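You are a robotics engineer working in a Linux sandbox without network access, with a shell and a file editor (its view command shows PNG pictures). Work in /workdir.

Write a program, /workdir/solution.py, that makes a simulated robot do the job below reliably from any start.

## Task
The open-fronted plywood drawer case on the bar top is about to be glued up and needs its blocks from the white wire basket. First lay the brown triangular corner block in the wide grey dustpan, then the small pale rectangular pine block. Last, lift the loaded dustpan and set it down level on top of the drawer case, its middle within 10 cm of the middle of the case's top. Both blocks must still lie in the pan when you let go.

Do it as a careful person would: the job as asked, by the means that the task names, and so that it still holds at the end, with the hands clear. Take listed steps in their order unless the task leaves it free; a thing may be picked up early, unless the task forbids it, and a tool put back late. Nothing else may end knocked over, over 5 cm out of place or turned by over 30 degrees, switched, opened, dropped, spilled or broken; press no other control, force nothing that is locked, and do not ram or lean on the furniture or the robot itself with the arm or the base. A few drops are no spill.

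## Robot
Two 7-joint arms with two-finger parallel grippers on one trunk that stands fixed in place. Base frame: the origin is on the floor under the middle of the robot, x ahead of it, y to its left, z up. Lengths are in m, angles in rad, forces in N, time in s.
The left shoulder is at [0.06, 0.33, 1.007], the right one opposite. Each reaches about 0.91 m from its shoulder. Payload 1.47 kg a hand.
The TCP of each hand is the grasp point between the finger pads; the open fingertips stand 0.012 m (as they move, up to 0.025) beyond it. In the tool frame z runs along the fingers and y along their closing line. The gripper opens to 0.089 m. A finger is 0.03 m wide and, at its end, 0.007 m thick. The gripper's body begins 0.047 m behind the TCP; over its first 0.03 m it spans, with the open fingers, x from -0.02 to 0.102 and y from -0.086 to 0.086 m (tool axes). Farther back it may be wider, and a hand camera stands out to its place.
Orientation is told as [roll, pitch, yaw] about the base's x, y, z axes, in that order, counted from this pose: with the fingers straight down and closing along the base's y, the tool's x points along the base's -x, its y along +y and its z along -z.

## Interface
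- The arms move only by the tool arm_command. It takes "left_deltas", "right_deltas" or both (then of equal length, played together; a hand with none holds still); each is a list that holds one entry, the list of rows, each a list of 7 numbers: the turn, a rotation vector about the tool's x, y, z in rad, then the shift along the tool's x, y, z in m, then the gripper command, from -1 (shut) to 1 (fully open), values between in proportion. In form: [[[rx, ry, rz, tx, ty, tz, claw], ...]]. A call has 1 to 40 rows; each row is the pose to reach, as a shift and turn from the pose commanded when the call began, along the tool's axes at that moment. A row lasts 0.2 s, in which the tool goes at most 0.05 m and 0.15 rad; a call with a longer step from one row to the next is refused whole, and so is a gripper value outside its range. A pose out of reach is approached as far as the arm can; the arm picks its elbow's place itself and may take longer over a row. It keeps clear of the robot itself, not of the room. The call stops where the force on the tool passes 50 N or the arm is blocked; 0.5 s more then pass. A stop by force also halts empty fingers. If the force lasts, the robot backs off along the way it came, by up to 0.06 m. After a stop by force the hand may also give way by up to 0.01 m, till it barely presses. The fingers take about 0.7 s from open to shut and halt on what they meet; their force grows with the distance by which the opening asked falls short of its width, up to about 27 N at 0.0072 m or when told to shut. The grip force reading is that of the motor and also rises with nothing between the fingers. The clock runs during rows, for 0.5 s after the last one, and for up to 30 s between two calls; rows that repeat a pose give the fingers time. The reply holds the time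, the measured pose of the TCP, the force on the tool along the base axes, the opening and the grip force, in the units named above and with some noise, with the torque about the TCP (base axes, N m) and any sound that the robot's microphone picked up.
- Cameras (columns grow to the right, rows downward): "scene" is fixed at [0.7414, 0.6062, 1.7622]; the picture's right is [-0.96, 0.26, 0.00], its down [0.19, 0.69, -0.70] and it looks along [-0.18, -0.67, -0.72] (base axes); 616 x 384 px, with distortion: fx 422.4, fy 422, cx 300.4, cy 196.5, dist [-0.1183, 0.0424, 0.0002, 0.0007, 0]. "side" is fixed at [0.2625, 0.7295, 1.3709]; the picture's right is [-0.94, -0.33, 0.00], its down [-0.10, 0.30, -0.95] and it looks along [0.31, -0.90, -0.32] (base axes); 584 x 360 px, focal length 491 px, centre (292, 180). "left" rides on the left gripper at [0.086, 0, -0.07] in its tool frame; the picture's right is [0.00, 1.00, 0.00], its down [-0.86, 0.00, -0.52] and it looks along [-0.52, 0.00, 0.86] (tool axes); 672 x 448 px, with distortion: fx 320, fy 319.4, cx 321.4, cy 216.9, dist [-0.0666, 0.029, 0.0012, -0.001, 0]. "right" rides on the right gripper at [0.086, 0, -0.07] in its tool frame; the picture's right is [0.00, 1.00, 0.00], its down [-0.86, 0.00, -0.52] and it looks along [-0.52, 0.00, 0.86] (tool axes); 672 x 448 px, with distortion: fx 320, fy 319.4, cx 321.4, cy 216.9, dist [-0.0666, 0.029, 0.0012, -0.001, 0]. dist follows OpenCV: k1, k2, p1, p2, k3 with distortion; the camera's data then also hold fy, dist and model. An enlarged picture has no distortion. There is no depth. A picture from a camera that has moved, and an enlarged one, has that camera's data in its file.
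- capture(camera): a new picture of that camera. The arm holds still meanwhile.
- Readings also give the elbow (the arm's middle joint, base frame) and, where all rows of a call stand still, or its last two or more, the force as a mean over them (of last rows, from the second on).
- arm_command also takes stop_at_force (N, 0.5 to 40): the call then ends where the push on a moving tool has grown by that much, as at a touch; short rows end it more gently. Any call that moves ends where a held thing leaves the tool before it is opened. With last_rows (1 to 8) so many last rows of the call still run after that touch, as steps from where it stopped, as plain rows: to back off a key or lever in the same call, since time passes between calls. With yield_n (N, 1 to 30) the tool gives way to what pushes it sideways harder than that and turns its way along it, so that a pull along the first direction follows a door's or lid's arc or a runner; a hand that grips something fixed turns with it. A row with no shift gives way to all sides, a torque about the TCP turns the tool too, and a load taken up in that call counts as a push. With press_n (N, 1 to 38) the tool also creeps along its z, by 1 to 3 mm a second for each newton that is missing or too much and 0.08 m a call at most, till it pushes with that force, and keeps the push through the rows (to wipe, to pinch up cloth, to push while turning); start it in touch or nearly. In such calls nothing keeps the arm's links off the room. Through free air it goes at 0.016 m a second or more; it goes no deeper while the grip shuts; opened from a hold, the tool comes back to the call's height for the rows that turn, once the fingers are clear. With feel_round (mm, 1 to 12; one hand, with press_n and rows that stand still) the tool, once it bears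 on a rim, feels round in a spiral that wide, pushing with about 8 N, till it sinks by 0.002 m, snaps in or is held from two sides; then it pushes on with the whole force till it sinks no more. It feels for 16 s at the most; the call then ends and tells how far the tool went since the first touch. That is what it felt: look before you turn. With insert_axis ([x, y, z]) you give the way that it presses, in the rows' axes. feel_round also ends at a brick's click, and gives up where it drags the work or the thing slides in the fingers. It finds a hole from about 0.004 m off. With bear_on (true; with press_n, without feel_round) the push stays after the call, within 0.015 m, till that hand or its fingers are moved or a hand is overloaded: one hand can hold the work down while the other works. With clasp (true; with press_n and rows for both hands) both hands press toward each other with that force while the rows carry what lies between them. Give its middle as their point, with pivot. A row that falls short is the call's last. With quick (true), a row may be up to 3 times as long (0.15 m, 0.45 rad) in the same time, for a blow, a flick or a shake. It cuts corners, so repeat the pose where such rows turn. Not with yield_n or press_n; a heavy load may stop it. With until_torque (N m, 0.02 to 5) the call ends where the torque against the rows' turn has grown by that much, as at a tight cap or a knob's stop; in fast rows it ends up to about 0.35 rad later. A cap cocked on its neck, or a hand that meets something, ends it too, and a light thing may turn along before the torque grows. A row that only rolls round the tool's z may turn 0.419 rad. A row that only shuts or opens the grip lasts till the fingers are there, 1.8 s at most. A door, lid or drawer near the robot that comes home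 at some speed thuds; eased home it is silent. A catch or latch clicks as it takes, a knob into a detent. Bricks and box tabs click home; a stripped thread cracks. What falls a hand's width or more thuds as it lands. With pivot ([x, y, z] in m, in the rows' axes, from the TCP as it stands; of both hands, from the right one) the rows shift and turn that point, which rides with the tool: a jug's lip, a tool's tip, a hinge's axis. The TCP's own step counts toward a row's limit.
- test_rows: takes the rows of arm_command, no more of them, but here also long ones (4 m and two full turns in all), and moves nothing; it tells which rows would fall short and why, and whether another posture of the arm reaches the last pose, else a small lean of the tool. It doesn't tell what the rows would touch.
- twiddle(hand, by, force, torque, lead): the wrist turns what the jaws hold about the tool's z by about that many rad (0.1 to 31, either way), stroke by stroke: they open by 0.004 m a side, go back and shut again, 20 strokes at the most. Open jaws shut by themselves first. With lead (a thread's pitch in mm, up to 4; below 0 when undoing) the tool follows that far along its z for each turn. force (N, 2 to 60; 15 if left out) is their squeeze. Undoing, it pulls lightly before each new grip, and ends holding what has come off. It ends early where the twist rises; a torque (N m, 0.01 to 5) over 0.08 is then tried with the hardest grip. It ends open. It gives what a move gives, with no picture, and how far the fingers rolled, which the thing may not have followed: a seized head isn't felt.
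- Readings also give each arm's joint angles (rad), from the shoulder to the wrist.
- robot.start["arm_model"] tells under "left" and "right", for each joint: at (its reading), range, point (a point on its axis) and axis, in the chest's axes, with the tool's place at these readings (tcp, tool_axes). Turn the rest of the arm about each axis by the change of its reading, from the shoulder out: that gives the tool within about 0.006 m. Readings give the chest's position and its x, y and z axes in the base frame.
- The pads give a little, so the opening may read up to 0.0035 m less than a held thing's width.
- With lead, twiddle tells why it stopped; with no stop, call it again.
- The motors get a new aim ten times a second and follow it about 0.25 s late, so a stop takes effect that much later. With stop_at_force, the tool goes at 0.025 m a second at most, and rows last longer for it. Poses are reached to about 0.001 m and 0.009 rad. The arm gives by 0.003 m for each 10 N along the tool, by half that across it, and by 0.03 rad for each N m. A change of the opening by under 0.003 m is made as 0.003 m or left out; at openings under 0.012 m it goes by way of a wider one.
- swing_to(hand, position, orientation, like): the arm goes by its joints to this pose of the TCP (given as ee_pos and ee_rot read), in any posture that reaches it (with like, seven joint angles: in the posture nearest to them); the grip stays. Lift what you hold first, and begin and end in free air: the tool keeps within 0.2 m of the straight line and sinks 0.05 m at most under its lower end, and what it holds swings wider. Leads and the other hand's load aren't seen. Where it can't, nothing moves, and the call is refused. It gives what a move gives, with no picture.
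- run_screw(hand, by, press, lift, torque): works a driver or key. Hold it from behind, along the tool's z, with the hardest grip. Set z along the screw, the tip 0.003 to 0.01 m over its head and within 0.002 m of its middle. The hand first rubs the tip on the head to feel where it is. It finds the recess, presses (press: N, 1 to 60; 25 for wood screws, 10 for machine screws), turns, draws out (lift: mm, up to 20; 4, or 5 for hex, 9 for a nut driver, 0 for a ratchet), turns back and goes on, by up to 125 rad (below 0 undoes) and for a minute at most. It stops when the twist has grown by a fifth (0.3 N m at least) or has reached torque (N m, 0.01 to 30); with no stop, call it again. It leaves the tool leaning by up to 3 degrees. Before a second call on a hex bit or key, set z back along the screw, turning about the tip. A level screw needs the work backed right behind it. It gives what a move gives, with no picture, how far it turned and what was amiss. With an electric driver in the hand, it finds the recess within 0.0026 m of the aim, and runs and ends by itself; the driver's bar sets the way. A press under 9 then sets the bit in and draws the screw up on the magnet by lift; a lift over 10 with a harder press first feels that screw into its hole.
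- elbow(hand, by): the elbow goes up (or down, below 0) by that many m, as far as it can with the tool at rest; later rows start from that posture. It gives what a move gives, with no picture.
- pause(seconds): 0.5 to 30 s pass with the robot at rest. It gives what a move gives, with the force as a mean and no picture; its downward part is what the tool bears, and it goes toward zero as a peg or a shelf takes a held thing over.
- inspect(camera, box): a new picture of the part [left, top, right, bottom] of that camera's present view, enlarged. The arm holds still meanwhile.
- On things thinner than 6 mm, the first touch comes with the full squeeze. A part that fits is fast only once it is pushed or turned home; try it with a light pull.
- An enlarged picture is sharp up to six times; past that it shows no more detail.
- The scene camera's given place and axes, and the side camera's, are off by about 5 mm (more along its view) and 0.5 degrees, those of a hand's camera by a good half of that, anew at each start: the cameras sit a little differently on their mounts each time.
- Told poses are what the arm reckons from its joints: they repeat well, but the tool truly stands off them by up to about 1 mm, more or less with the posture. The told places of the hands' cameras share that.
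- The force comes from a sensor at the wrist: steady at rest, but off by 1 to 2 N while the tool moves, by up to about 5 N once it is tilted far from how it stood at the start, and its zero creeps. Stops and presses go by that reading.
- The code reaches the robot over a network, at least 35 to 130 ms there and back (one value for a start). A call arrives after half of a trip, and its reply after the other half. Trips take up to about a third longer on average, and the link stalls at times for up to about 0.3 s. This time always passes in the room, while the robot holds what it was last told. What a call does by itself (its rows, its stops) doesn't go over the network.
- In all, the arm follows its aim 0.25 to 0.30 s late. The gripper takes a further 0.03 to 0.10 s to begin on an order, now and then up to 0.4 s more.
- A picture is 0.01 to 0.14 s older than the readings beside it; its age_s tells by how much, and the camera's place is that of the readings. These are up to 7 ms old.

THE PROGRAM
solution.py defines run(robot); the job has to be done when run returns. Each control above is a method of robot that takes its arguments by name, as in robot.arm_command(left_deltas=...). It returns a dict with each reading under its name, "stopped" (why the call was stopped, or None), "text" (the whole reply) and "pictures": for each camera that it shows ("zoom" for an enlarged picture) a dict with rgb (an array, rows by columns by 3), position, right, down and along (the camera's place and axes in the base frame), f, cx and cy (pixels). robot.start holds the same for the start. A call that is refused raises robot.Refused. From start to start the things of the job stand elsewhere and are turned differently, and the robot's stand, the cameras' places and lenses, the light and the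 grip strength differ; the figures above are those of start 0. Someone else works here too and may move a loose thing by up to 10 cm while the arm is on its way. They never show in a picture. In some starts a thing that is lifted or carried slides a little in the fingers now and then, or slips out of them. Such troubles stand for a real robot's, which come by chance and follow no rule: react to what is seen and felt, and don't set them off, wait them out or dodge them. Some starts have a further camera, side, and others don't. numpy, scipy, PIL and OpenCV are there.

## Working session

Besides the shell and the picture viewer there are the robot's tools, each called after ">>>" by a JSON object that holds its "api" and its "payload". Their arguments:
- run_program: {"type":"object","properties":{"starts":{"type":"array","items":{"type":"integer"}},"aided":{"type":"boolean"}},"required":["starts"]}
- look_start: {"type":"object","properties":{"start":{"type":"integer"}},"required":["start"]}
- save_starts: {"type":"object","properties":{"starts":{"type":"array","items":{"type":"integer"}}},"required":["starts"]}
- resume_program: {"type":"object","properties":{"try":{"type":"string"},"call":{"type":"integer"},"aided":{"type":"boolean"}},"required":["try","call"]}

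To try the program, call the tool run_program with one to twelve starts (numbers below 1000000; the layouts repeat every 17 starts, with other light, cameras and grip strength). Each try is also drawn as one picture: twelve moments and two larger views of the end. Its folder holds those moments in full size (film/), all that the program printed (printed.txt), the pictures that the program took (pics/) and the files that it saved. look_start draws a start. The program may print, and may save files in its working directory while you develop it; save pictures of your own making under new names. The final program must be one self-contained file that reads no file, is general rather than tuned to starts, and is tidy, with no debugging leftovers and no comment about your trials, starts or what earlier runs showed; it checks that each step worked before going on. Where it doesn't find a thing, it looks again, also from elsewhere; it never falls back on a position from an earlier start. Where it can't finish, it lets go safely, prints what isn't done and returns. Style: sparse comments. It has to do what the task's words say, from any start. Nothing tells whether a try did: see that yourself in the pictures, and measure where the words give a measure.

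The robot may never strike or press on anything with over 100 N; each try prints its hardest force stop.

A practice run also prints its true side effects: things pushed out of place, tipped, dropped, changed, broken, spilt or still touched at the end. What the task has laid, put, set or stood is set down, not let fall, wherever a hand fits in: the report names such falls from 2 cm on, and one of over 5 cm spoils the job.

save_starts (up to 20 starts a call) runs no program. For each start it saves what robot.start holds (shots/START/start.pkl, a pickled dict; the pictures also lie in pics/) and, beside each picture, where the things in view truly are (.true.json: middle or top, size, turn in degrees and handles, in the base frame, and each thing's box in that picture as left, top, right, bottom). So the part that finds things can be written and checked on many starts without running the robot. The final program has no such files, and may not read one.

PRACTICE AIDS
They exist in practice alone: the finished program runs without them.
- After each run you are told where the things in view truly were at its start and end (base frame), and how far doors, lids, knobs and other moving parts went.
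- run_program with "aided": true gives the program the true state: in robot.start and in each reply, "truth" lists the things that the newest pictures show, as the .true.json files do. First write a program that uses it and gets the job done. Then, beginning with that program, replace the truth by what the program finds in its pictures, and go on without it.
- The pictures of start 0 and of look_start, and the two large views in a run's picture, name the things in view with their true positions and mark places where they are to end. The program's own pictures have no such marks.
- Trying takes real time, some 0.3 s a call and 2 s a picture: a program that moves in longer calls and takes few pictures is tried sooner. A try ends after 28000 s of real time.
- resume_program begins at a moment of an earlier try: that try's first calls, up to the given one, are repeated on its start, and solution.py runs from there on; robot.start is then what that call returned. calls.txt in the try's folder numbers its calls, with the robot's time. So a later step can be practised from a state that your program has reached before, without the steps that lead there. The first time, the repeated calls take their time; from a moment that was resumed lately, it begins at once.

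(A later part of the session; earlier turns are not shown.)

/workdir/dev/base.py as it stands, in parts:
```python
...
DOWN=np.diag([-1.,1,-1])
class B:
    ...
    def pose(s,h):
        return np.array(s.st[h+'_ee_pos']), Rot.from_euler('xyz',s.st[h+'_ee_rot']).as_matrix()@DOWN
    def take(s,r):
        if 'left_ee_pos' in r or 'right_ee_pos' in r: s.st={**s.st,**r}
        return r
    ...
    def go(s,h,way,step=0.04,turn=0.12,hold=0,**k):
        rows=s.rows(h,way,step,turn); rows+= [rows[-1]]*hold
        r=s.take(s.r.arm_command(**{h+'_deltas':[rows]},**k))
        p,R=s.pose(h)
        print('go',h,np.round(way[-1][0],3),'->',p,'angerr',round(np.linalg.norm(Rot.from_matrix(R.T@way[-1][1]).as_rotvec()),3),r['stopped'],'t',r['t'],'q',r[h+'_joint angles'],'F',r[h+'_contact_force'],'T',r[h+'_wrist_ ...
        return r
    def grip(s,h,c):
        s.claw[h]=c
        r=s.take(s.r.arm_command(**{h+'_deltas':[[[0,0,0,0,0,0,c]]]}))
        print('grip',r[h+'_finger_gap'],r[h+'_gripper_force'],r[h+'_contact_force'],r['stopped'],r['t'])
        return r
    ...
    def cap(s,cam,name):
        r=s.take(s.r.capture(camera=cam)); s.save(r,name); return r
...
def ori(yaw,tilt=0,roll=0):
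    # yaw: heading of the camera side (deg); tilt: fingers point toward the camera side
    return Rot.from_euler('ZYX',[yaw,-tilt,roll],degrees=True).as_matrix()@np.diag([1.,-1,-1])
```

View /workdir/dev/m2.png

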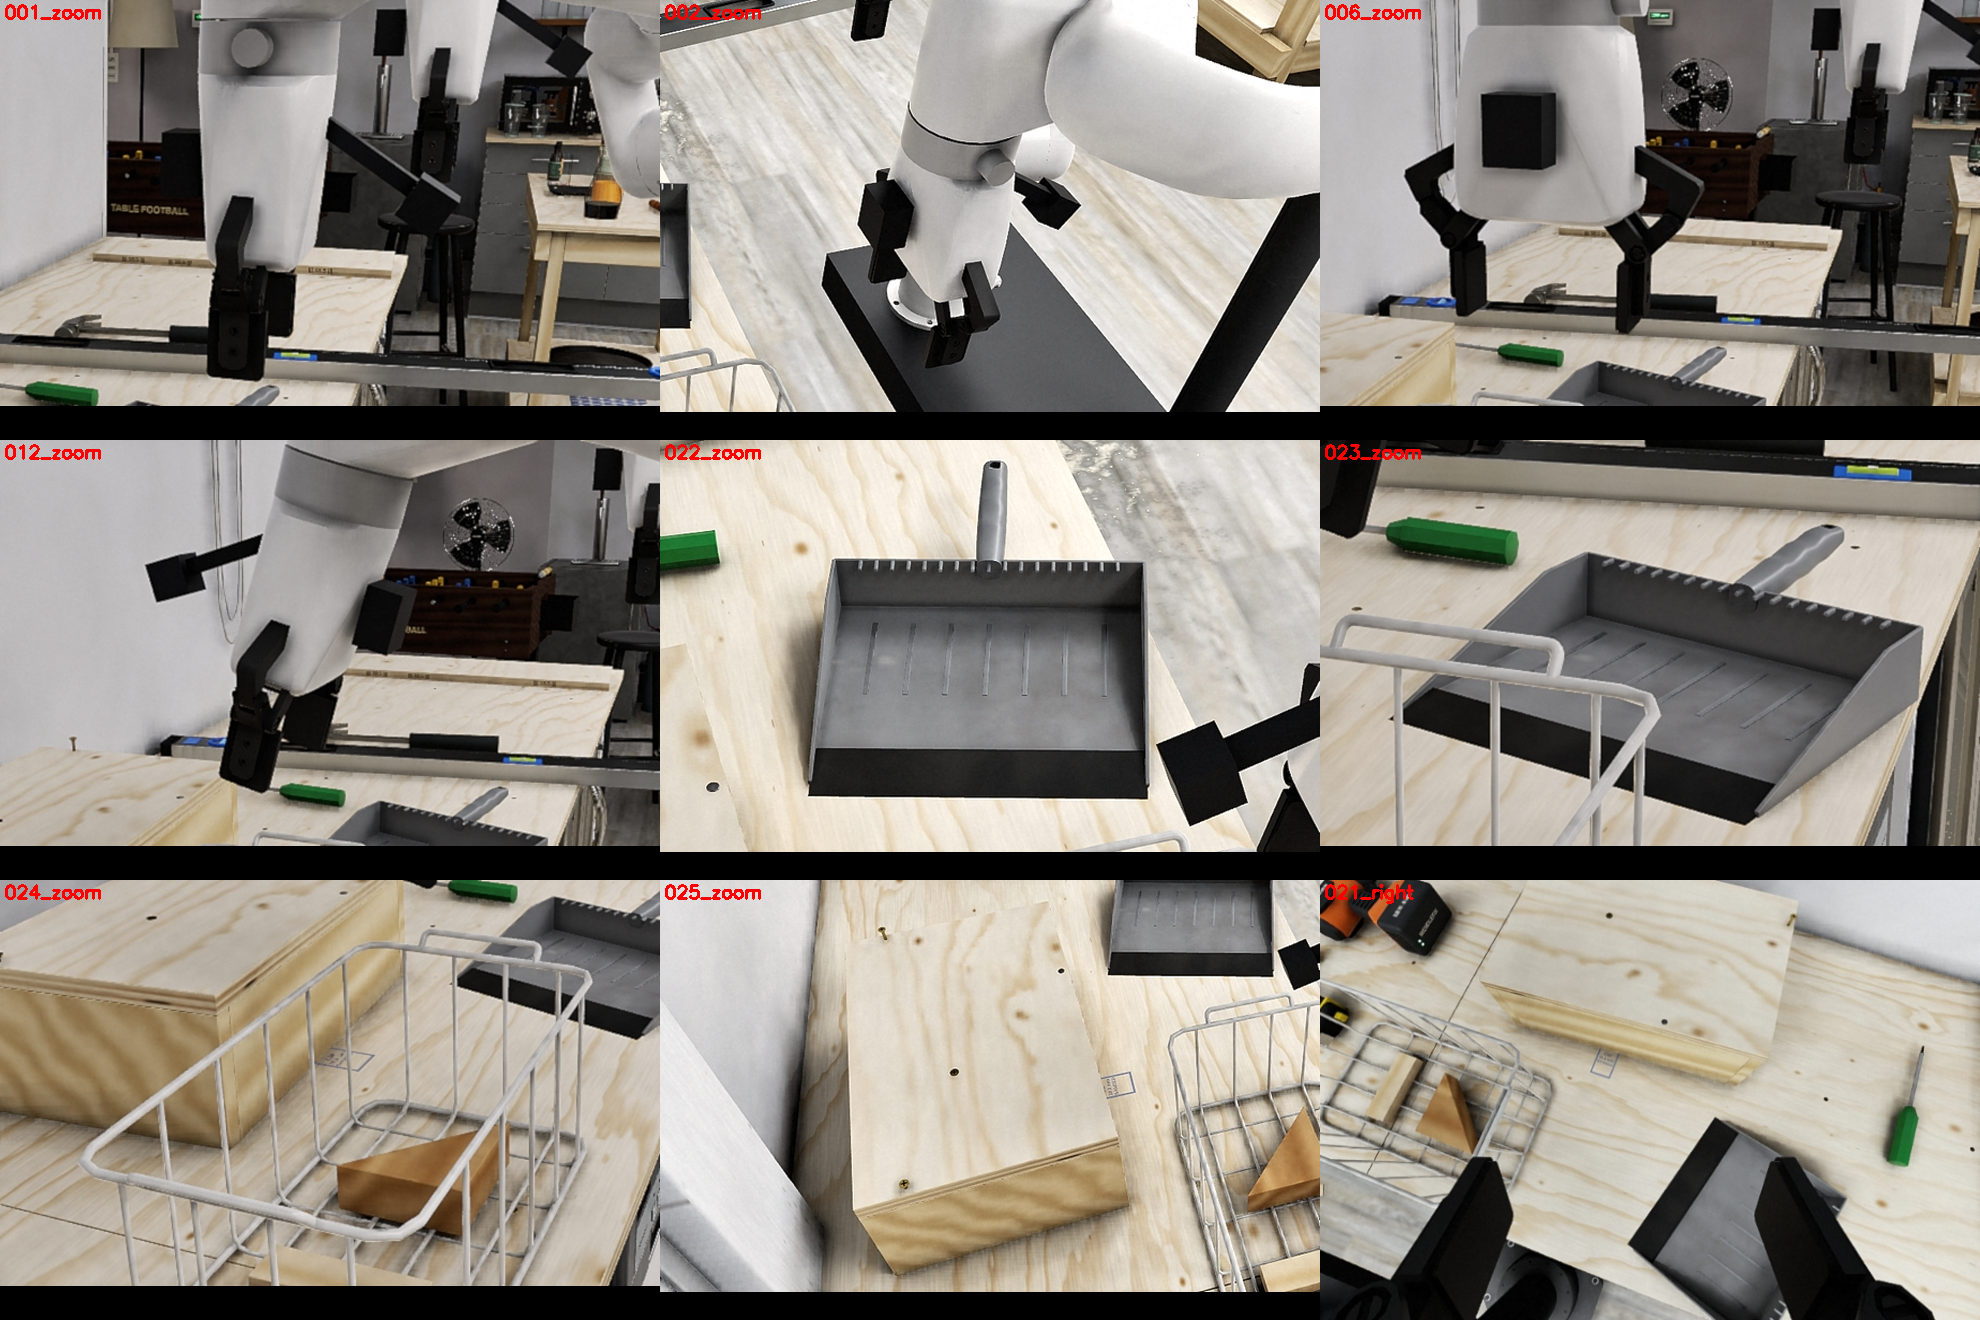

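View /workdir/dev/m1.png

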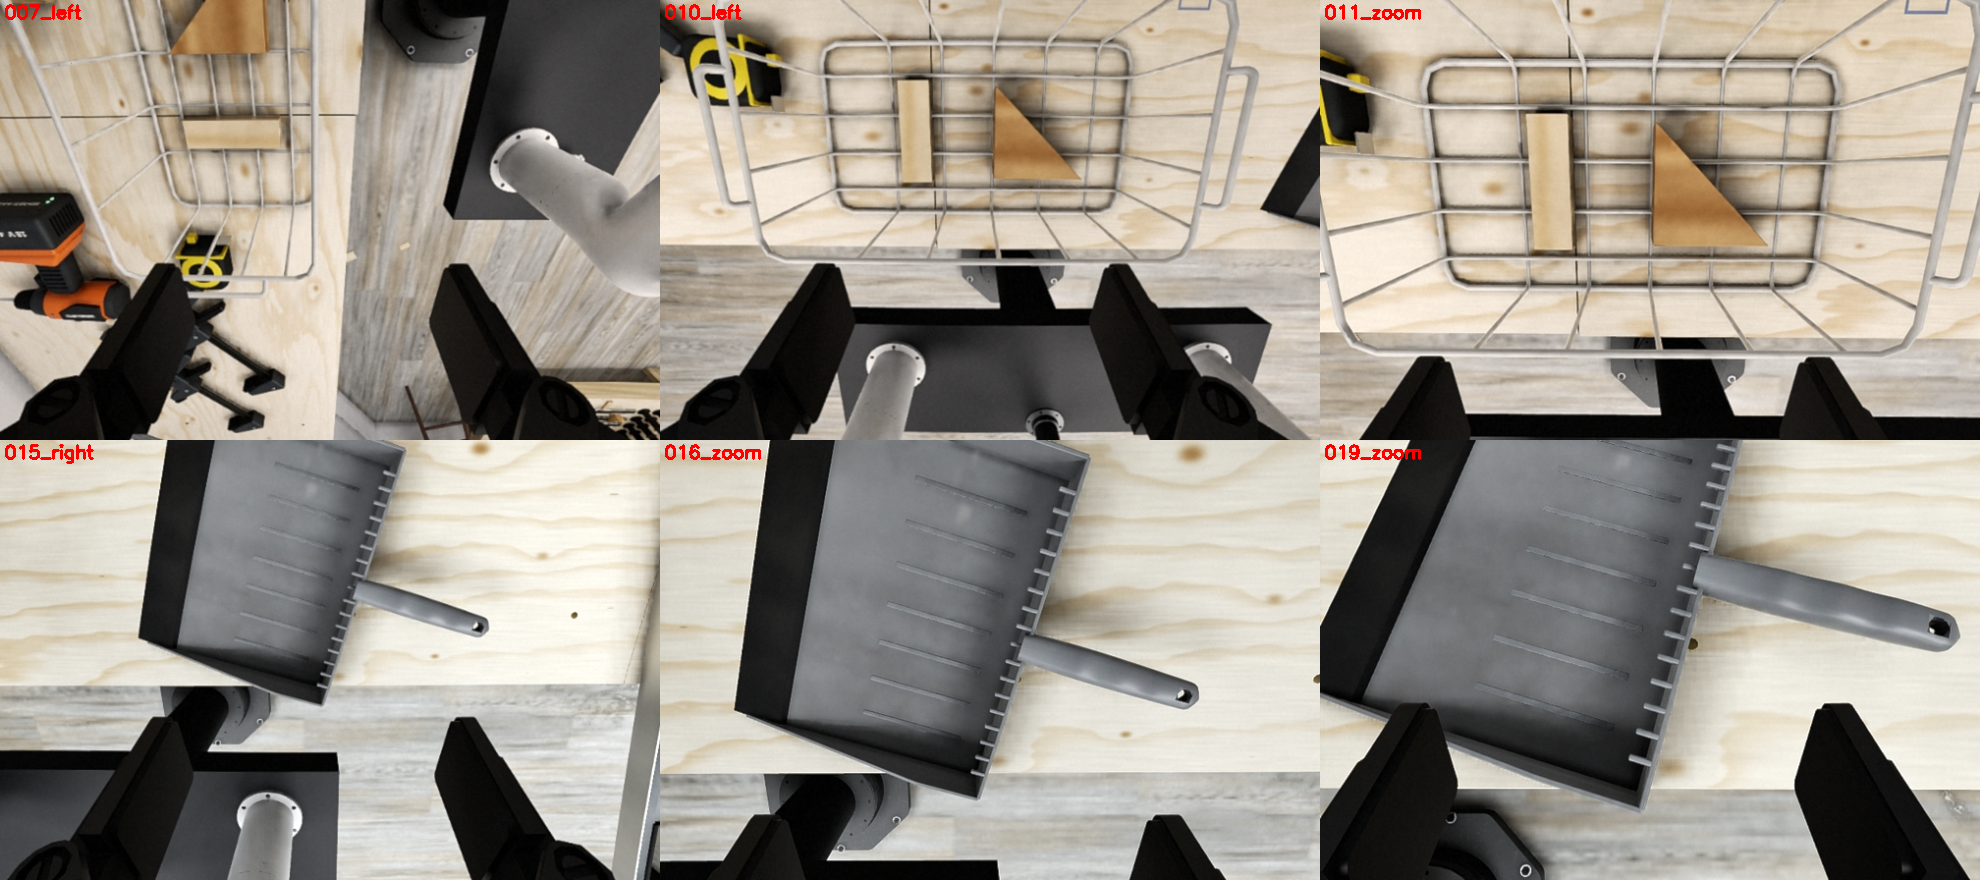

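```bash
cd /workdir; cat > dev/cam.py <<'E'
import pickle, numpy as np, cv2
def load(f):
    d=pickle.load(open(f,'rb')); return list(d['pictures'].values())[0]
def proj(p,X):
    X=np.asarray(X,float)-p['position']
    z=X@p['along']; x=X@p['right']/z; y=X@p['down']/z
    k1,k2,p1,p2,k3=p.get('dist',np.zeros(5)); r2=x*x+y*y; g=1+k1*r2+k2*r2*r2+k3*r2**3
    xd=x*g+2*p1*x*y+p2*(r2+2*x*x); yd=y*g+p1*(r2+2*y*y)+2*p2*x*y
    return np.stack([p['f']*xd+p['cx'],p.get('fy',p['f'])*yd+p['cy']],-1)
def ray(p,uv):
    K=np.array([[p['f'],0,p['cx']],[0,p.get('fy',p['f']),p['cy']],[0,0,1]])
    n=cv2.undistortPoints(np.array(uv,float).reshape(1,1,2),K,np.array(p.get('dist',np.zeros(5)),float)).ravel()
    d=n[0]*p['right']+n[1]*p['down']+p['along']; return d/np.linalg.norm(d)
def hit(p,uv,z):
    d=ray(p,uv); return p['position']+d*(z-p['position'][2])/d[2]
def tri(obs):
    A=np.zeros((3,3)); b=np.zeros(3)
    for p,uv in obs:
        d=ray(p,uv); M=np.eye(3)-np.outer(d,d); A+=M; b+=M@p['position']
    X=np.linalg.solve(A,b); return X,[np.round(proj(p,X)-uv,1) for p,uv in obs]
def rect(p,o,ex,ey,rx,ry,res=0.0005,grid=0.02):
    xs=np.arange(rx[0],rx[1],res); ys=np.arange(ry[1],ry[0],-res)
    X=np.array(o)+xs[None,:,None]*np.array(ex)+ys[:,None,None]*np.array(ey)
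    uv=proj(p,X).astype(np.float32); im=cv2.remap(p['rgb'][:,:,::-1].copy(),uv[...,0],uv[...,1],cv2.INTER_CUBIC)
    if grid:
        for g in np.arange(np.ceil(rx[0]/grid),rx[1]/grid):
            x=int(round((g*grid-rx[0])/res)); cv2.putText(im,f'{g*grid*1000:.0f}',(x-8,12),0,0.33,(255,0,0),1)
            for h in np.arange(np.ceil(ry[0]/grid),ry[1]/grid):
                y=int(round((ry[1]-h*grid)/res)); cv2.circle(im,(x,y),1,(0,0,255),-1); cv2.putText(im,f'{h*grid*1000:.0f}',(0,y+4),0,0.33,(255,0,0),1)
    return im
E
cat > dev/t1.py <<'E'
import sys; sys.path.insert(0,'dev')
from cam import *
R='runs/002_start0/'
a=load(R+'r1z.pkl'); b=load(R+'r2z.pkl'); c=load(R+'z_scene_pan.pkl'); d=load(R+'z_side_pan.pkl')
k=672/660
def A(x,y): return (a,((x-660)*k,(y-440)*k))
def Bq(x,y): return (b,((x-1320)*k,(y-440)*k))
def C(x,y): return (c,((x-660)*616/660,(y-440)*616/660))
def D(x,y): return (d,((x-1320)*584/660,(y-440)*584/660))
t=np.radians(74); ex=np.array([np.cos(t),np.sin(t),0]); ey=np.array([-np.sin(t),np.cos(t),0]); o=np.array([0.523,-0.42,0.895])
def show(n,obs):
    X,e=tri(obs); X=X-o; print(n,np.round([X@ex,X@ey,X[2]],4),e)
show('hole',[A(1185,694),Bq(1939,629),C(995,465),D(1827,527)])
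show('hole',[A(1185,694),Bq(1939,629)])
show('back corner near',[A(980,799),Bq(1645,810),C(1147,562),D(1922,627)])
show('back corner near',[A(980,799),Bq(1645,810)])
show('back corner far',[A(1090,455),C(835,559),D(1587,552)])
show('lip near',[A(735,710),C(1147,798),D(1746,824)])
show('lip near in',[A(787,722),Bq(1364,698),C(1143,750),D(1776,784)])
ims=[rect(a,o+[0,0,z],ex,ey,(-0.19,0.19),(-0.14,0.14)) for z in (0.003,0.052)]
cv2.imwrite('dev/m1.png',np.hstack(ims))
E
python3 dev/t1.py
```

```text
hole [-0.156   0.0009  0.0656] [array([2.4, 0.1]), array([  4.2, -12.7]), array([ 8.4, -0.9]), array([-2.9,  4.6])]
hole [-0.163   0.002   0.0519] [array([0.9, 0.4]), array([-1.5, -0.3])]
back corner near [-0.0424  0.1214  0.0551] [array([0.6, 0.2]), array([ 0.7, -8.4]), array([ 5.5, -2.8]), array([-2.7,  2.2])]
back corner near [-0.044   0.1268  0.0433] [array([0.2, 0. ]), array([-0.2, -0. ])]
back corner far [-0.0428 -0.1221  0.0557] [array([ 2.7, -4. ]), array([ 5.7, -2.8]), array([-5.1,  3.4])]
lip near [0.1722 0.1184 0.0083] [array([ 0.9, -2.2]), array([ 5.2, -3.1]), array([-4.7,  1.8])]
lip near in [0.1267 0.1159 0.0126] [array([ 0.9, -1.4]), array([-0.2, -6.9]), array([ 4.7, -3.1]), array([0.8, 3.4])]
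```

View /workdir/dev/m1.png

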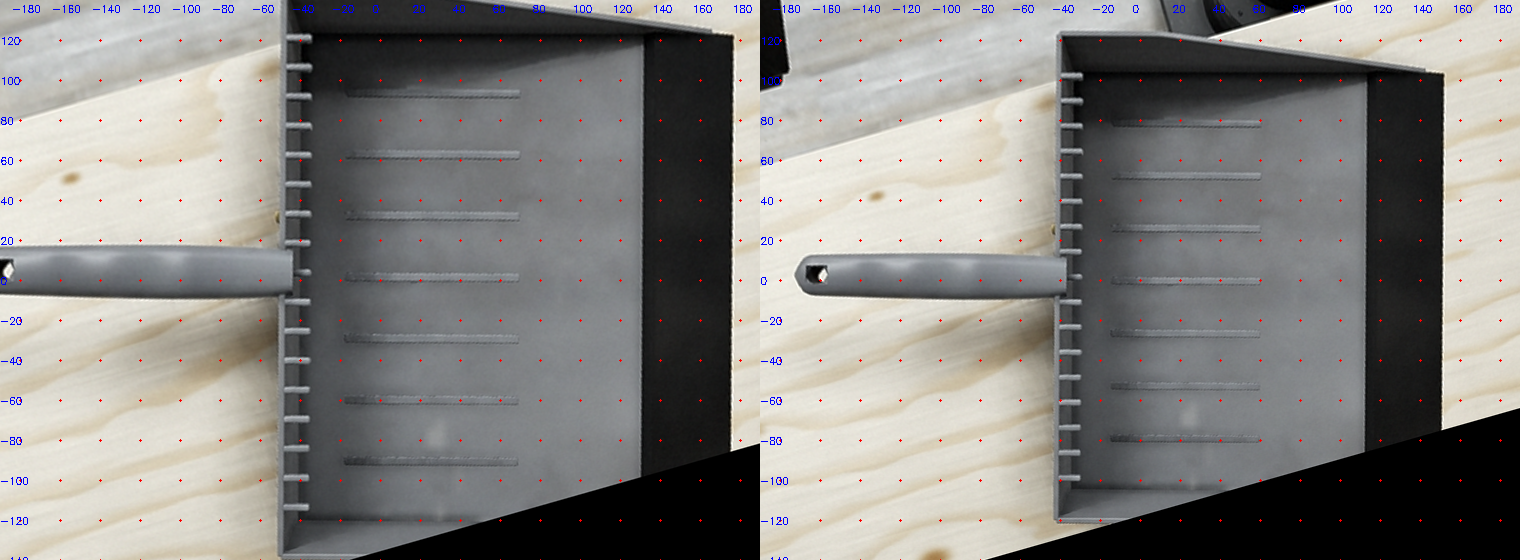

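```bash
cd /workdir; cat > dev/t2.py <<'E'
import sys; sys.path.insert(0,'dev')
from cam import *
from base import *
R='runs/002_start0/'
a=load(R+'c2.pkl')
o=np.array([0.55,0.16,0])
ims=[rect(a,o+[0,0,z],[0,1,0],[-1,0,0],(-0.22,0.22),(-0.13,0.13)) for z in (0.90,1.042)]
g=[]
for f,pos,Rm in (('z_side',[0.3808,0.0909,1.1963],DOWN),('z_side3',[0.4997,0.1604,1.2005],ori(0,15))):
    g.append(rect(load(R+f+'.pkl'),pos,Rm[:,0],-Rm[:,2],(-0.1,0.12),(-0.04,0.22)))
Rm=ori(-90)
g.append(rect(load(R+'z_side2.pkl'),[0.4502,0.1999,1.2196],Rm[:,1],-Rm[:,2],(-0.11,0.11),(-0.04,0.22)))
g.append(np.zeros_like(g[0]))
A=np.hstack(ims); G=np.hstack(g); w=min(A.shape[1],G.shape[1])
cv2.imwrite('dev/m1.png',np.vstack([A[:,:w],G[:,:w]]))
E
python3 dev/t2.py
```

```text
(no output)
```

View /workdir/dev/m1.png

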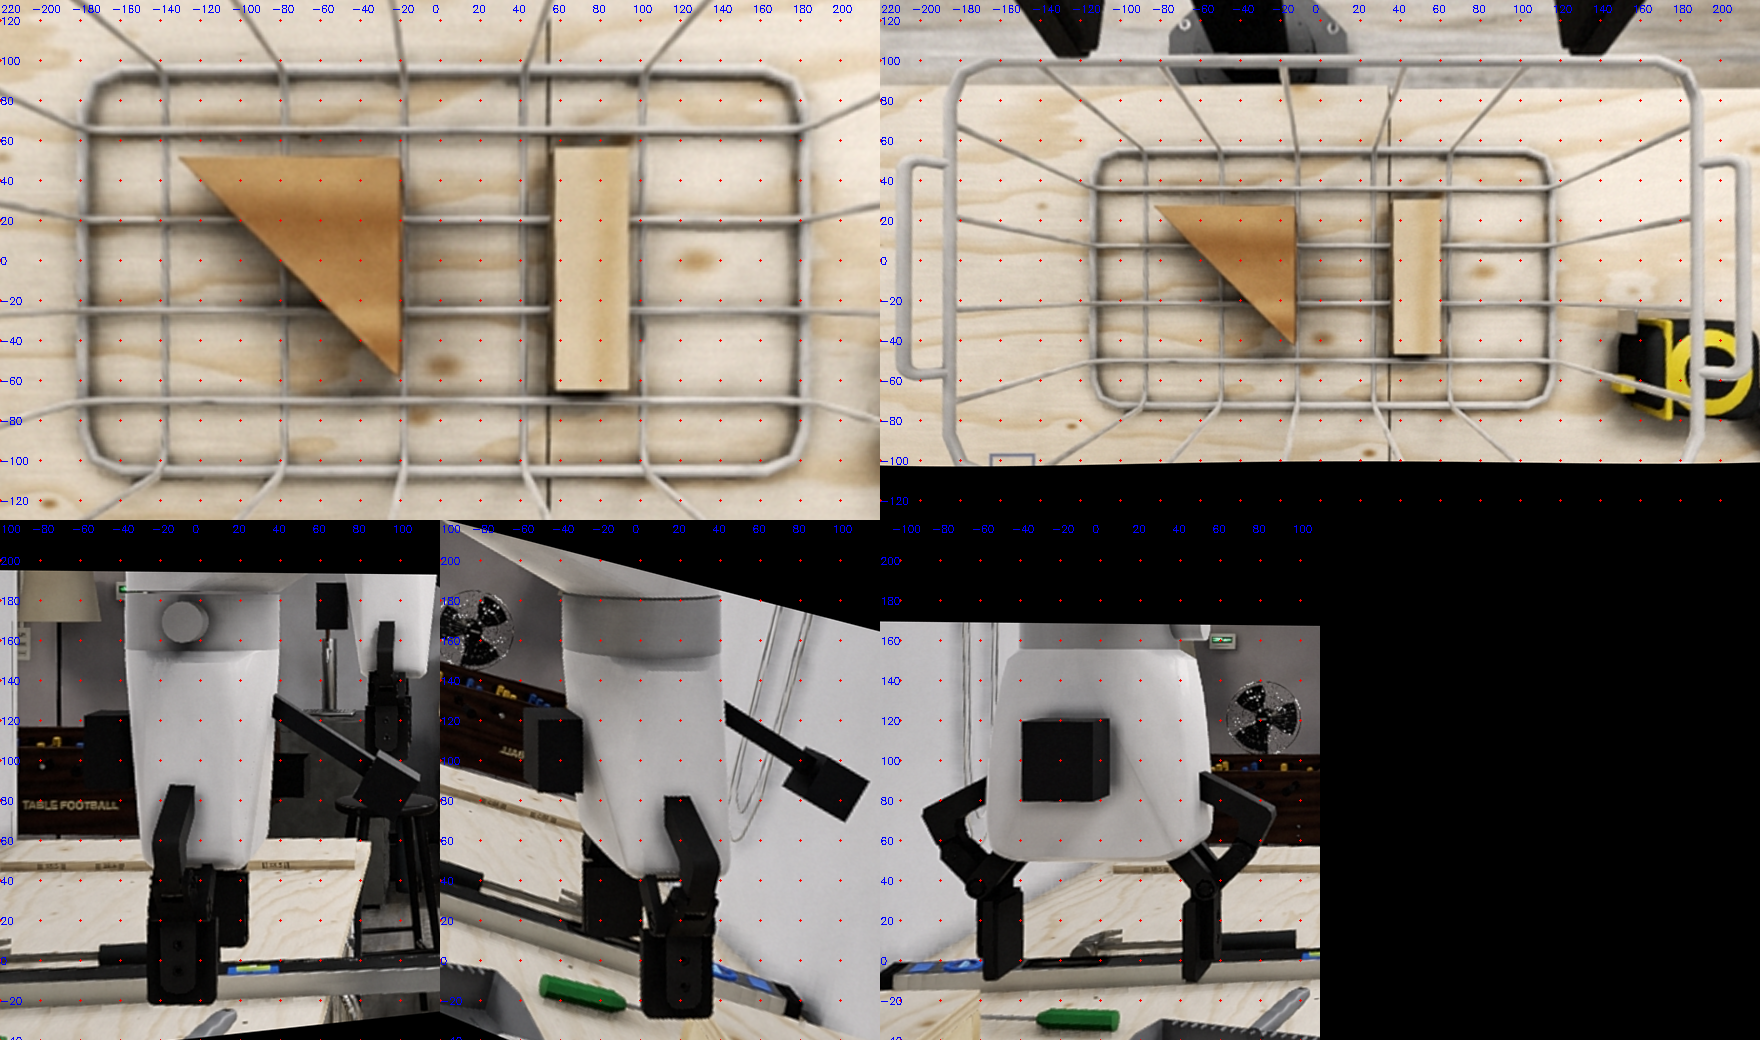

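```bash
cd /workdir; cat >> dev/base.py <<'E'
def truth(b,cam='scene'):
    r=b.take(b.r.capture(camera=cam)); T={t['name']:t for t in r['truth']}
    for n in ('corner block','pine block','dustpan','plywood drawer case','freezer basket'):
        if n in T: print('   T',n,T[n]['centre'],T[n]['yaw'],T[n]['tilt'],T[n]['foot_top_z'])
    return T
def fr(t,x,y,z=None):
    a=np.radians(t['yaw']); c=np.array(t['centre'],float)
    p=c+[x*np.cos(a)-y*np.sin(a),x*np.sin(a)+y*np.cos(a),0]
    if z is not None: p[2]=z
    return p
def claw(w): return w/0.0887*2-1
def up(p,z): return np.array([p[0],p[1],z])
E
cat > dev/e2.py <<'E'
def run(robot):
    b=B(robot); T=truth(b); h='left'
    b.go('right',[([0.25,-0.5,1.25],ori(-120))])
    c=T['corner block']; p=fr(c,-0.025,-0.025,0.928); R=ori(45,-5)
    b.go(h,[([0.4,0.4,1.2],ori(-70))])
    b.go(h,[(up(p,1.12),R)]); b.cap(h,'a1')
    b.go(h,[(up(p,0.97),R)]); b.cap(h,'a2')
    b.go(h,[(p,R)],stop_at_force=5); b.cap(h,'a3')
    r=b.grip(h,-1); print(r['text']); truth(b); b.cap(h,'a4')
    b.go(h,[(up(p,1.11),R)],hold=3); truth(b); b.cap(h,'a5')
    pan=T['dustpan']; q=fr(pan,0.045,-0.04,0.925); R=ori(pan['yaw'],-5)
    b.go(h,[(up(q,1.11),R),(up(q,0.96),R)],hold=3); truth(b); b.cap(h,'a6')
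    r=b.go(h,[(up(q,0.91),R)],step=0.005,stop_at_force=3); print(r['text']); truth(b)
    b.grip(h,1); truth(b)
    b.go(h,[(up(q,1.12),R)])
    c=T['pine block']; p=fr(c,-0.025,0,0.927); R=ori(0,0); b.claw[h]=claw(0.06)
    b.go(h,[(up(p,1.12),R)]); b.cap(h,'b1')
    b.go(h,[(up(p,0.96),R)]); b.cap(h,'b2')
    b.go(h,[(p,R)],stop_at_force=5); 
    b.grip(h,-1); truth(b); b.cap(h,'b4')
    b.go(h,[(up(p,1.11),R)],hold=3); truth(b); b.cap(h,'b5')
    q=fr(pan,0.02,0.07,0.925); R=ori(pan['yaw'],0)
    b.go(h,[(up(q,1.11),R),(up(q,0.96),R)],hold=3); truth(b); b.cap(h,'b6')
    r=b.go(h,[(up(q,0.91),R)],step=0.005,stop_at_force=3); truth(b)
    b.grip(h,claw(0.055)); truth(b)
    b.go(h,[(up(q,1.1),R)])
    p=fr(pan,-0.075,0,0.944); R=ori(pan['yaw'],30)
    b.go(h,[(p-R[:,2]*0.08,R)]); b.cap(h,'p1')
    b.go(h,[(p,R)],stop_at_force=5); 
    b.grip(h,-1); b.go(h,[(p,R)],hold=3); truth(b); b.cap(h,'p2')
    b.go(h,[(p+[0,0,0.03],R)],step=0.01,hold=3); truth(b); b.cap(h,'p3')
    b.go(h,[(up(p,1.15),R)],step=0.02,hold=3); truth(b); b.cap(h,'p4'); b.cap('side','s4')
    g=T['plywood drawer case']['centre']; q=np.array([g[0]-0.045-0.075,g[1],1.15])
    b.go(h,[(q,R)],step=0.02,hold=3); truth(b); b.cap(h,'p5'); b.cap('side','s5')
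    b.go(h,[(up(q,1.07),R)],step=0.005,stop_at_force=4); truth(b); b.cap(h,'p6')
    b.grip(h,claw(0.06)); truth(b)
    p,R=b.pose(h)
    b.go(h,[(p-R[:,2]*0.1,R)]); truth(b); b.cap(h,'p7')
E
cat dev/base.py dev/e2.py > solution.py
```

```text
(no output)
```

>>> {"api": "run_program", "payload": {"starts": [4], "aided": true}}

```text
start 4: the program ran to its end; ended at 79 s after 68 calls; force stops 0; side effects: dustpan was dropped, not set down; dustpan was let fall 13 cm into its place; picture: runs/003_start4/film.png
truly, at the start (base frame, m): corner block middle [0.45, 0.49, 0.92], turned -90.0 degrees; dustpan middle [0.426, 0.069, 0.927], turned -2.0 degrees; pine block middle [0.45, 0.63, 0.91], turned 0.0 degrees; plywood drawer case middle [0.825, 0.171, 0.965], turned 94.0 degrees; dishwasher start button middle [0.3, 0.08, 0.819], slid to -0.0 (shut 0.0, open 0.002); cancel button middle [0.3, 0.175, 0.815], slid to -0.0 (shut 0.0, open 0.002); rinse program button middle [0.3, 0.224, 0.815], slid to -0.0 (shut 0.0, open 0.002)
truly, at the end (base frame, m): corner block middle [0.642, 0.065, 0.921], turned 180.0 degrees; dustpan middle [0.506, 0.143, 0.927], turned -2.0 degrees; pine block middle [0.621, 0.22, 0.911], turned -2.0 degrees; plywood drawer case middle [0.825, 0.171, 0.965], turned 94.0 degrees; started nail middle [0.709, 0.102, 1.035], slid to 0.02 (shut 0.0, open 0.02); misplaced screw middle [0.841, 0.232, 1.035], slid to 0.016 (shut 0.0, open 0.016); long spirit level middle [0.388, -0.428, 0.91], turned -172.0 degrees; cross head screwdriver middle [0.72, -0.193, 0.908], turned -4.0 degrees
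truly, parts that move: dishwasher start button slides from 0 (shut) to 2 (open) mm: -0 at the start, -0 to -0 on the way, -0 at the end; cancel button slides from 0 (shut) to 2 (open) mm: -0 at the start, -0 to -0 on the way, -0 at the end; rinse program button slides from 0 (shut) to 2 (open) mm: -0 at the start, -0 to -0 on the way, -0 at the end; heavy program button slides from 0 (shut) to 2 (open) mm: -0 at the start, -0 to -0 on the way, -0 at the end; normal program button slides from 0 (shut) to 2 (open) mm: -0 at the start, -0 to -0 on the way, -0 at the end; eco program button slides from 0 (shut) to 2 (open) mm: -0 at the start, -0 to -0 on the way, -0 at the end; glass program button slides from 0 (shut) to 2 (open) mm: -0 at the start, -0 to -0 on the way, -0 at the end; rapid program button slides from 0 (shut) to 2 (open) mm: -0 at the start, -0 to -0 on the way, -0 at the end
.349, -0.599, 0.515, 2.663, -0.15, 0.644, 0.908] F [-0.1, -0.1, -2.2] T [0.01, 0.12, 0.01] gap 0.022 19.8 []
   T corner block [0.467, -0.007, 0.934] -136.0 7 [0.907, 0.962]
   T pine block [0.471, 0.138, 0.925] -2.0 7 [0.908, 0.942]
   T dustpan [0.426, 0.069, 0.95] -2.0 8 [0.895, 1.004]
   T plywood drawer case [0.825, 0.171, 0.965] 94.0 0 [0.895, 1.035]
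go left [0.351 0.072 1.15 ] -> [0.3513 0.0722 1.15  ] angerr 0.004 None t 65.8 q [0.393, -0.635, 0.38, 2.204, -0.122, 1.138, 0.742] F [0.1, -0.2, -3.7] T [0.04, 0.39, 0.05] gap 0.022 20.1 []
   T corner block [0.473, -0.007, 1.09] -137.0 17 [1.051, 1.128]
   T pine block [0.485, 0.138, 1.077] -3.0 18 [1.05, 1.104]
   T dustpan [0.424, 0.07, 1.115] -2.0 18 [1.031, 1.2]
   T plywood drawer case [0.825, 0.171, 0.965] 94.0 0 [0.895, 1.035]
go left [0.705 0.171 1.15 ] -> [0.6189 0.1463 1.1501] angerr 0.007 stopped in row 15 (left hand): the held thing left the tool; the commanded pose is now the measured one t 69.7 q [0.208, 0.002, 0.162, 1.71, -0.201, 0.935, 0.415] F [0.0, -0.2, 0.2] T [-0.01, 0.02, 0.04] gap 0.0 16.2 []
   T corner block [0.642, 0.065, 0.921] 180.0 8 [0.895, 0.946]
   T pine block [0.621, 0.194, 0.911] 4.0 3 [0.899, 0.923]
   T dustpan [0.506, 0.143, 0.927] -2.0 0 [0.895, 0.959]
   T plywood drawer case [0.825, 0.171, 0.965] 94.0 0 [0.895, 1.035]
go left [0.705 0.171 1.07 ] -> [0.7047 0.1714 1.0701] angerr 0.004 None t 75.6 q [0.168, 0.265, 0.12, 1.611, -0.222, 0.766, 0.361] F [-0.4, -0.4, 0.2] T [0.02, -0.04, 0.05] gap 0.0 16.4 []
   T corner block [0.642, 0.065, 0.921] 180.0 8 [0.895, 0.946]
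   T pine block [0.621, 0.22, 0.911] -2.0 3 [0.899, 0.923]
   T dustpan [0.506, 0.143, 0.927] -2.0 0 [0.895, 0.959]
   T plywood drawer case [0.825, 0.171, 0.965] 94.0 0 [0.895, 1.035]
grip 0.0603 0.0 [-0.4, -0.2, 0.3] None 77.0
   T corner block [0.642, 0.065, 0.921] 180.0 8 [0.895, 0.946]
   T pine block [0.621, 0.22, 0.911] -2.0 3 [0.899, 0.923]
   T dustpan [0.506, 0.143, 0.927] -2.0 0 [0.895, 0.959]
   T plywood drawer case [0.825, 0.171, 0.965] 94.0 0 [0.895, 1.035]
go left [0.654 0.173 1.156] -> [0.6551 0.1722 1.1568] angerr 0.002 None t 78.5 q [0.173, 0.096, 0.136, 1.581, -0.183, 0.962, 0.337] F [-0.2, -0.2, 0.4] T [0.0, 0.0, 0.04] gap 0.0603 0.0 []
   T corner block [0.642, 0.065, 0.921] 180.0 8 [0.895, 0.946]
   T pine block [0.621, 0.22, 0.911] -2.0 3 [0.899, 0.923]
   T dustpan [0.506, 0.143, 0.927] -2.0 0 [0.895, 0.959]
   T plywood drawer case [0.825, 0.171, 0.965] 94.0 0 [0.895, 1.035]
```

```bash
cd /workdir; grep -v "^left_\|^right_\|^chest\|plywood\|freezer" runs/003_start4/printed.txt | sed 's/ q \[[^]]*\]//' | cut -c1-220 | head -80
```

```text
   T corner block [0.45, 0.49, 0.92] -90.0 0 [0.901, 0.939]
   T pine block [0.45, 0.63, 0.91] 0.0 0 [0.901, 0.92]
   T dustpan [0.426, 0.069, 0.927] -2.0 0 [0.895, 0.959]
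go right [ 0.25 -0.5   1.25] -> [ 0.2551 -0.4635  1.2461] angerr 0.077 None t 3.5 F [0.1, 0.3, 0.0] T [-0.03, 0.02, 0.01] gap 0.0887 0.1 []
go left [0.4 0.4 1.2] -> [0.3999 0.4005 1.1994] angerr 0.007 None t 7.3 F [-0.2, -0.2, 0.1] T [0.03, -0.04, 0.0] gap 0.0887 0.1 []
go left [0.425 0.515 1.12 ] -> [0.4253 0.5142 1.1209] angerr 0.008 None t 11.3 F [0.2, 0.1, 0.2] T [0.0, 0.02, -0.01] gap 0.0887 0.0 []
go left [0.425 0.515 0.97 ] -> [0.4252 0.5158 0.97  ] angerr 0.002 None t 12.9 F [0.1, 0.1, 0.0] T [0.0, 0.01, 0.0] gap 0.0887 0.0 []
go left [0.425 0.515 0.928] -> [0.4249 0.5154 0.928 ] angerr 0.003 None t 15.3 F [0.2, 0.0, -0.2] T [0.0, 0.03, 0.0] gap 0.0887 0.2 []
grip 0.0708 20.0 [0.1, 0.2, -0.1] None 17.1
t: 17.1
left joints allow a turn about the tool's z of: [4.189, -2.618]
   T corner block [0.45, 0.49, 0.92] -90.0 0 [0.901, 0.939]
   T pine block [0.45, 0.63, 0.91] 0.0 0 [0.901, 0.92]
   T dustpan [0.426, 0.069, 0.927] -2.0 0 [0.895, 0.959]
go left [0.425 0.515 1.11 ] -> [0.4248 0.515  1.11  ] angerr 0.005 None t 19.6 F [0.0, 0.1, -1.0] T [0.0, -0.01, 0.0] gap 0.0708 19.8 []
   T corner block [0.45, 0.49, 1.102] -90.0 0 [1.082, 1.121]
   T pine block [0.45, 0.63, 0.91] 0.0 0 [0.901, 0.92]
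   T dustpan [0.426, 0.069, 0.927] -2.0 0 [0.895, 0.959]
go left [0.47  0.027 0.96 ] -> [0.4707 0.0282 0.9599] angerr 0.005 None t 24.4 F [-0.1, 0.1, -1.0] T [0.01, -0.02, 0.0] gap 0.0708 20.5 []
   T corner block [0.47, -0.007, 0.952] -137.0 0 [0.933, 0.971]
   T pine block [0.45, 0.63, 0.91] 0.0 0 [0.901, 0.92]
   T dustpan [0.426, 0.069, 0.927] -2.0 0 [0.895, 0.959]
go left [0.47  0.027 0.91 ] -> [0.4698 0.0275 0.926 ] angerr 0.006 stopped in row 9 (left hand): the force on the tool changed by as much as was asked; the commanded pose now lies on the row's line, as far along as the t
t: 26.9
left joints allow a turn about the tool's z of: [3.665, -2.443]
stopped in row 9 (left hand): the force on the tool changed by as much as was asked; the commanded pose now lies on the row's line, as far along as the tool got
   T corner block [0.469, -0.007, 0.918] -137.0 0 [0.898, 0.937]
   T pine block [0.45, 0.63, 0.91] 0.0 0 [0.901, 0.92]
   T dustpan [0.426, 0.069, 0.927] -2.0 0 [0.895, 0.959]
grip 0.0887 0.0 [-0.1, 0.0, 0.1] None 28.0
   T corner block [0.469, -0.007, 0.918] -137.0 0 [0.898, 0.937]
   T pine block [0.45, 0.63, 0.91] 0.0 0 [0.901, 0.92]
   T dustpan [0.426, 0.069, 0.927] -2.0 0 [0.895, 0.959]
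go left [0.47  0.027 1.12 ] -> [0.4694 0.0263 1.1193] angerr 0.007 None t 29.8 F [0.1, 0.1, -0.6] T [-0.01, 0.01, -0.01] gap 0.0887 0.2 []
go left [0.425 0.63  1.12 ] -> [0.4242 0.63   1.1205] angerr 0.007 None t 33.8 F [0.1, -0.3, -0.2] T [0.05, -0.01, 0.0] gap 0.06 0.2 []
go left [0.425 0.63  0.96 ] -> [0.4238 0.63   0.9596] angerr 0.005 None t 35.6 F [-0.1, 0.0, 0.3] T [0.0, -0.01, 0.0] gap 0.06 0.1 []
go left [0.425 0.63  0.927] -> [0.4251 0.6298 0.9264] angerr 0.003 None t 37.6 F [0.1, -0.1, 0.2] T [0.02, 0.02, 0.01] gap 0.06 0.0 []
grip 0.0348 20.0 [0.1, 0.2, 0.0] None 39.4
   T corner block [0.469, -0.007, 0.918] -137.0 0 [0.898, 0.937]
   T pine block [0.451, 0.63, 0.911] 0.0 0 [0.901, 0.92]
   T dustpan [0.426, 0.069, 0.927] -2.0 0 [0.895, 0.959]
go left [0.425 0.63  1.11 ] -> [0.4255 0.6303 1.1103] angerr 0.003 None t 41.8 F [0.0, 0.0, -0.2] T [0.0, -0.01, 0.0] gap 0.0348 19.8 []
   T corner block [0.469, -0.007, 0.918] -137.0 0 [0.898, 0.937]
   T pine block [0.451, 0.63, 1.094] 0.0 0 [1.085, 1.104]
   T dustpan [0.426, 0.069, 0.927] -2.0 0 [0.895, 0.959]
go left [0.448 0.138 0.96 ] -> [0.448  0.1382 0.9599] angerr 0.003 None t 46.6 F [0.1, 0.1, -0.3] T [-0.01, 0.02, 0.01] gap 0.0348 20.0 []
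   T corner block [0.469, -0.007, 0.918] -137.0 0 [0.898, 0.937]
   T pine block [0.473, 0.138, 0.944] -2.0 0 [0.934, 0.954]
   T dustpan [0.426, 0.069, 0.927] -2.0 0 [0.895, 0.959]
go left [0.448 0.138 0.91 ] -> [0.4485 0.1385 0.924 ] angerr 0.004 stopped in row 9 (left hand): the force on the tool changed by as much as was asked; the commanded pose now lies on the row's line, as far along as the t
   T corner block [0.469, -0.007, 0.918] -137.0 0 [0.898, 0.937]
   T pine block [0.474, 0.138, 0.908] -2.0 1 [0.898, 0.918]
   T dustpan [0.426, 0.069, 0.927] -2.0 0 [0.895, 0.959]
grip 0.0551 0.0 [0.1, 0.2, 0.2] None 50.4
   T corner block [0.469, -0.007, 0.918] -137.0 0 [0.898, 0.937]
   T pine block [0.474, 0.138, 0.908] -2.0 0 [0.898, 0.918]
   T dustpan [0.426, 0.069, 0.927] -2.0 0 [0.895, 0.959]
go left [0.448 0.138 1.1  ] -> [0.4496 0.138  1.1001] angerr 0.005 None t 52.1 F [0.3, -0.2, -0.2] T [0.03, 0.03, 0.01] gap 0.0551 0.0 []
go left [0.311 0.073 1.013] -> [0.3105 0.0727 1.0127] angerr 0.003 None t 53.9 F [0.0, -0.2, 0.4] T [0.0, 0.03, 0.03] gap 0.0551 0.1 []
go left [0.351 0.072 0.944] -> [0.3507 0.0711 0.9445] angerr 0.004 None t 57.9 F [0.1, -0.2, 0.5] T [-0.02, 0.03, 0.04] gap 0.0551 0.1 []
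grip 0.022 19.3 [-0.1, 0.0, 0.3] None 59.1
go left [0.351 0.072 0.944] -> [0.3515 0.0712 0.9441] angerr 0.004 None t 60.5 F [-0.2, 0.0, 0.3] T [-0.1, 0.11, -0.01] gap 0.022 20.2 []
   T corner block [0.47, -0.008, 0.918] -137.0 0 [0.898, 0.937]
   T pine block [0.475, 0.137, 0.908] -2.0 0 [0.898, 0.918]
   T dustpan [0.427, 0.069, 0.927] -2.0 0 [0.895, 0.959]
go left [0.351 0.072 0.974] -> [0.3508 0.0718 0.9743] angerr 0.005 None t 62.5 F [-0.1, -0.1, -2.2] T [0.01, 0.12, 0.01] gap 0.022 19.8 []
   T corner block [0.467, -0.007, 0.934] -136.0 7 [0.907, 0.962]
   T pine block [0.471, 0.138, 0.925] -2.0 7 [0.908, 0.942]
   T dustpan [0.426, 0.069, 0.95] -2.0 8 [0.895, 1.004]
go left [0.351 0.072 1.15 ] -> [0.3513 0.0722 1.15  ] angerr 0.004 None t 65.8 F [0.1, -0.2, -3.7] T [0.04, 0.39, 0.05] gap 0.022 20.1 []
   T corner block [0.473, -0.007, 1.09] -137.0 17 [1.051, 1.128]
   T pine block [0.485, 0.138, 1.077] -3.0 18 [1.05, 1.104]
   T dustpan [0.424, 0.07, 1.115] -2.0 18 [1.031, 1.2]
go left [0.705 0.171 1.15 ] -> [0.6189 0.1463 1.1501] angerr 0.007 stopped in row 15 (left hand): the held thing left the tool; the commanded pose is now the measured one t 69.7 F [0.0, -0.2, 0.2] T [-0.01, 0.02, 0.04] g
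   T corner block [0.642, 0.065, 0.921] 180.0 8 [0.895, 0.946]
   T pine block [0.621, 0.194, 0.911] 4.0 3 [0.899, 0.923]
   T dustpan [0.506, 0.143, 0.927] -2.0 0 [0.895, 0.959]
go left [0.705 0.171 1.07 ] -> [0.7047 0.1714 1.0701] angerr 0.004 None t 75.6 F [-0.4, -0.4, 0.2] T [0.02, -0.04, 0.05] gap 0.0 16.4 []
   T corner block [0.642, 0.065, 0.921] 180.0 8 [0.895, 0.946]
   T pine block [0.621, 0.22, 0.911] -2.0 3 [0.899, 0.923]
```

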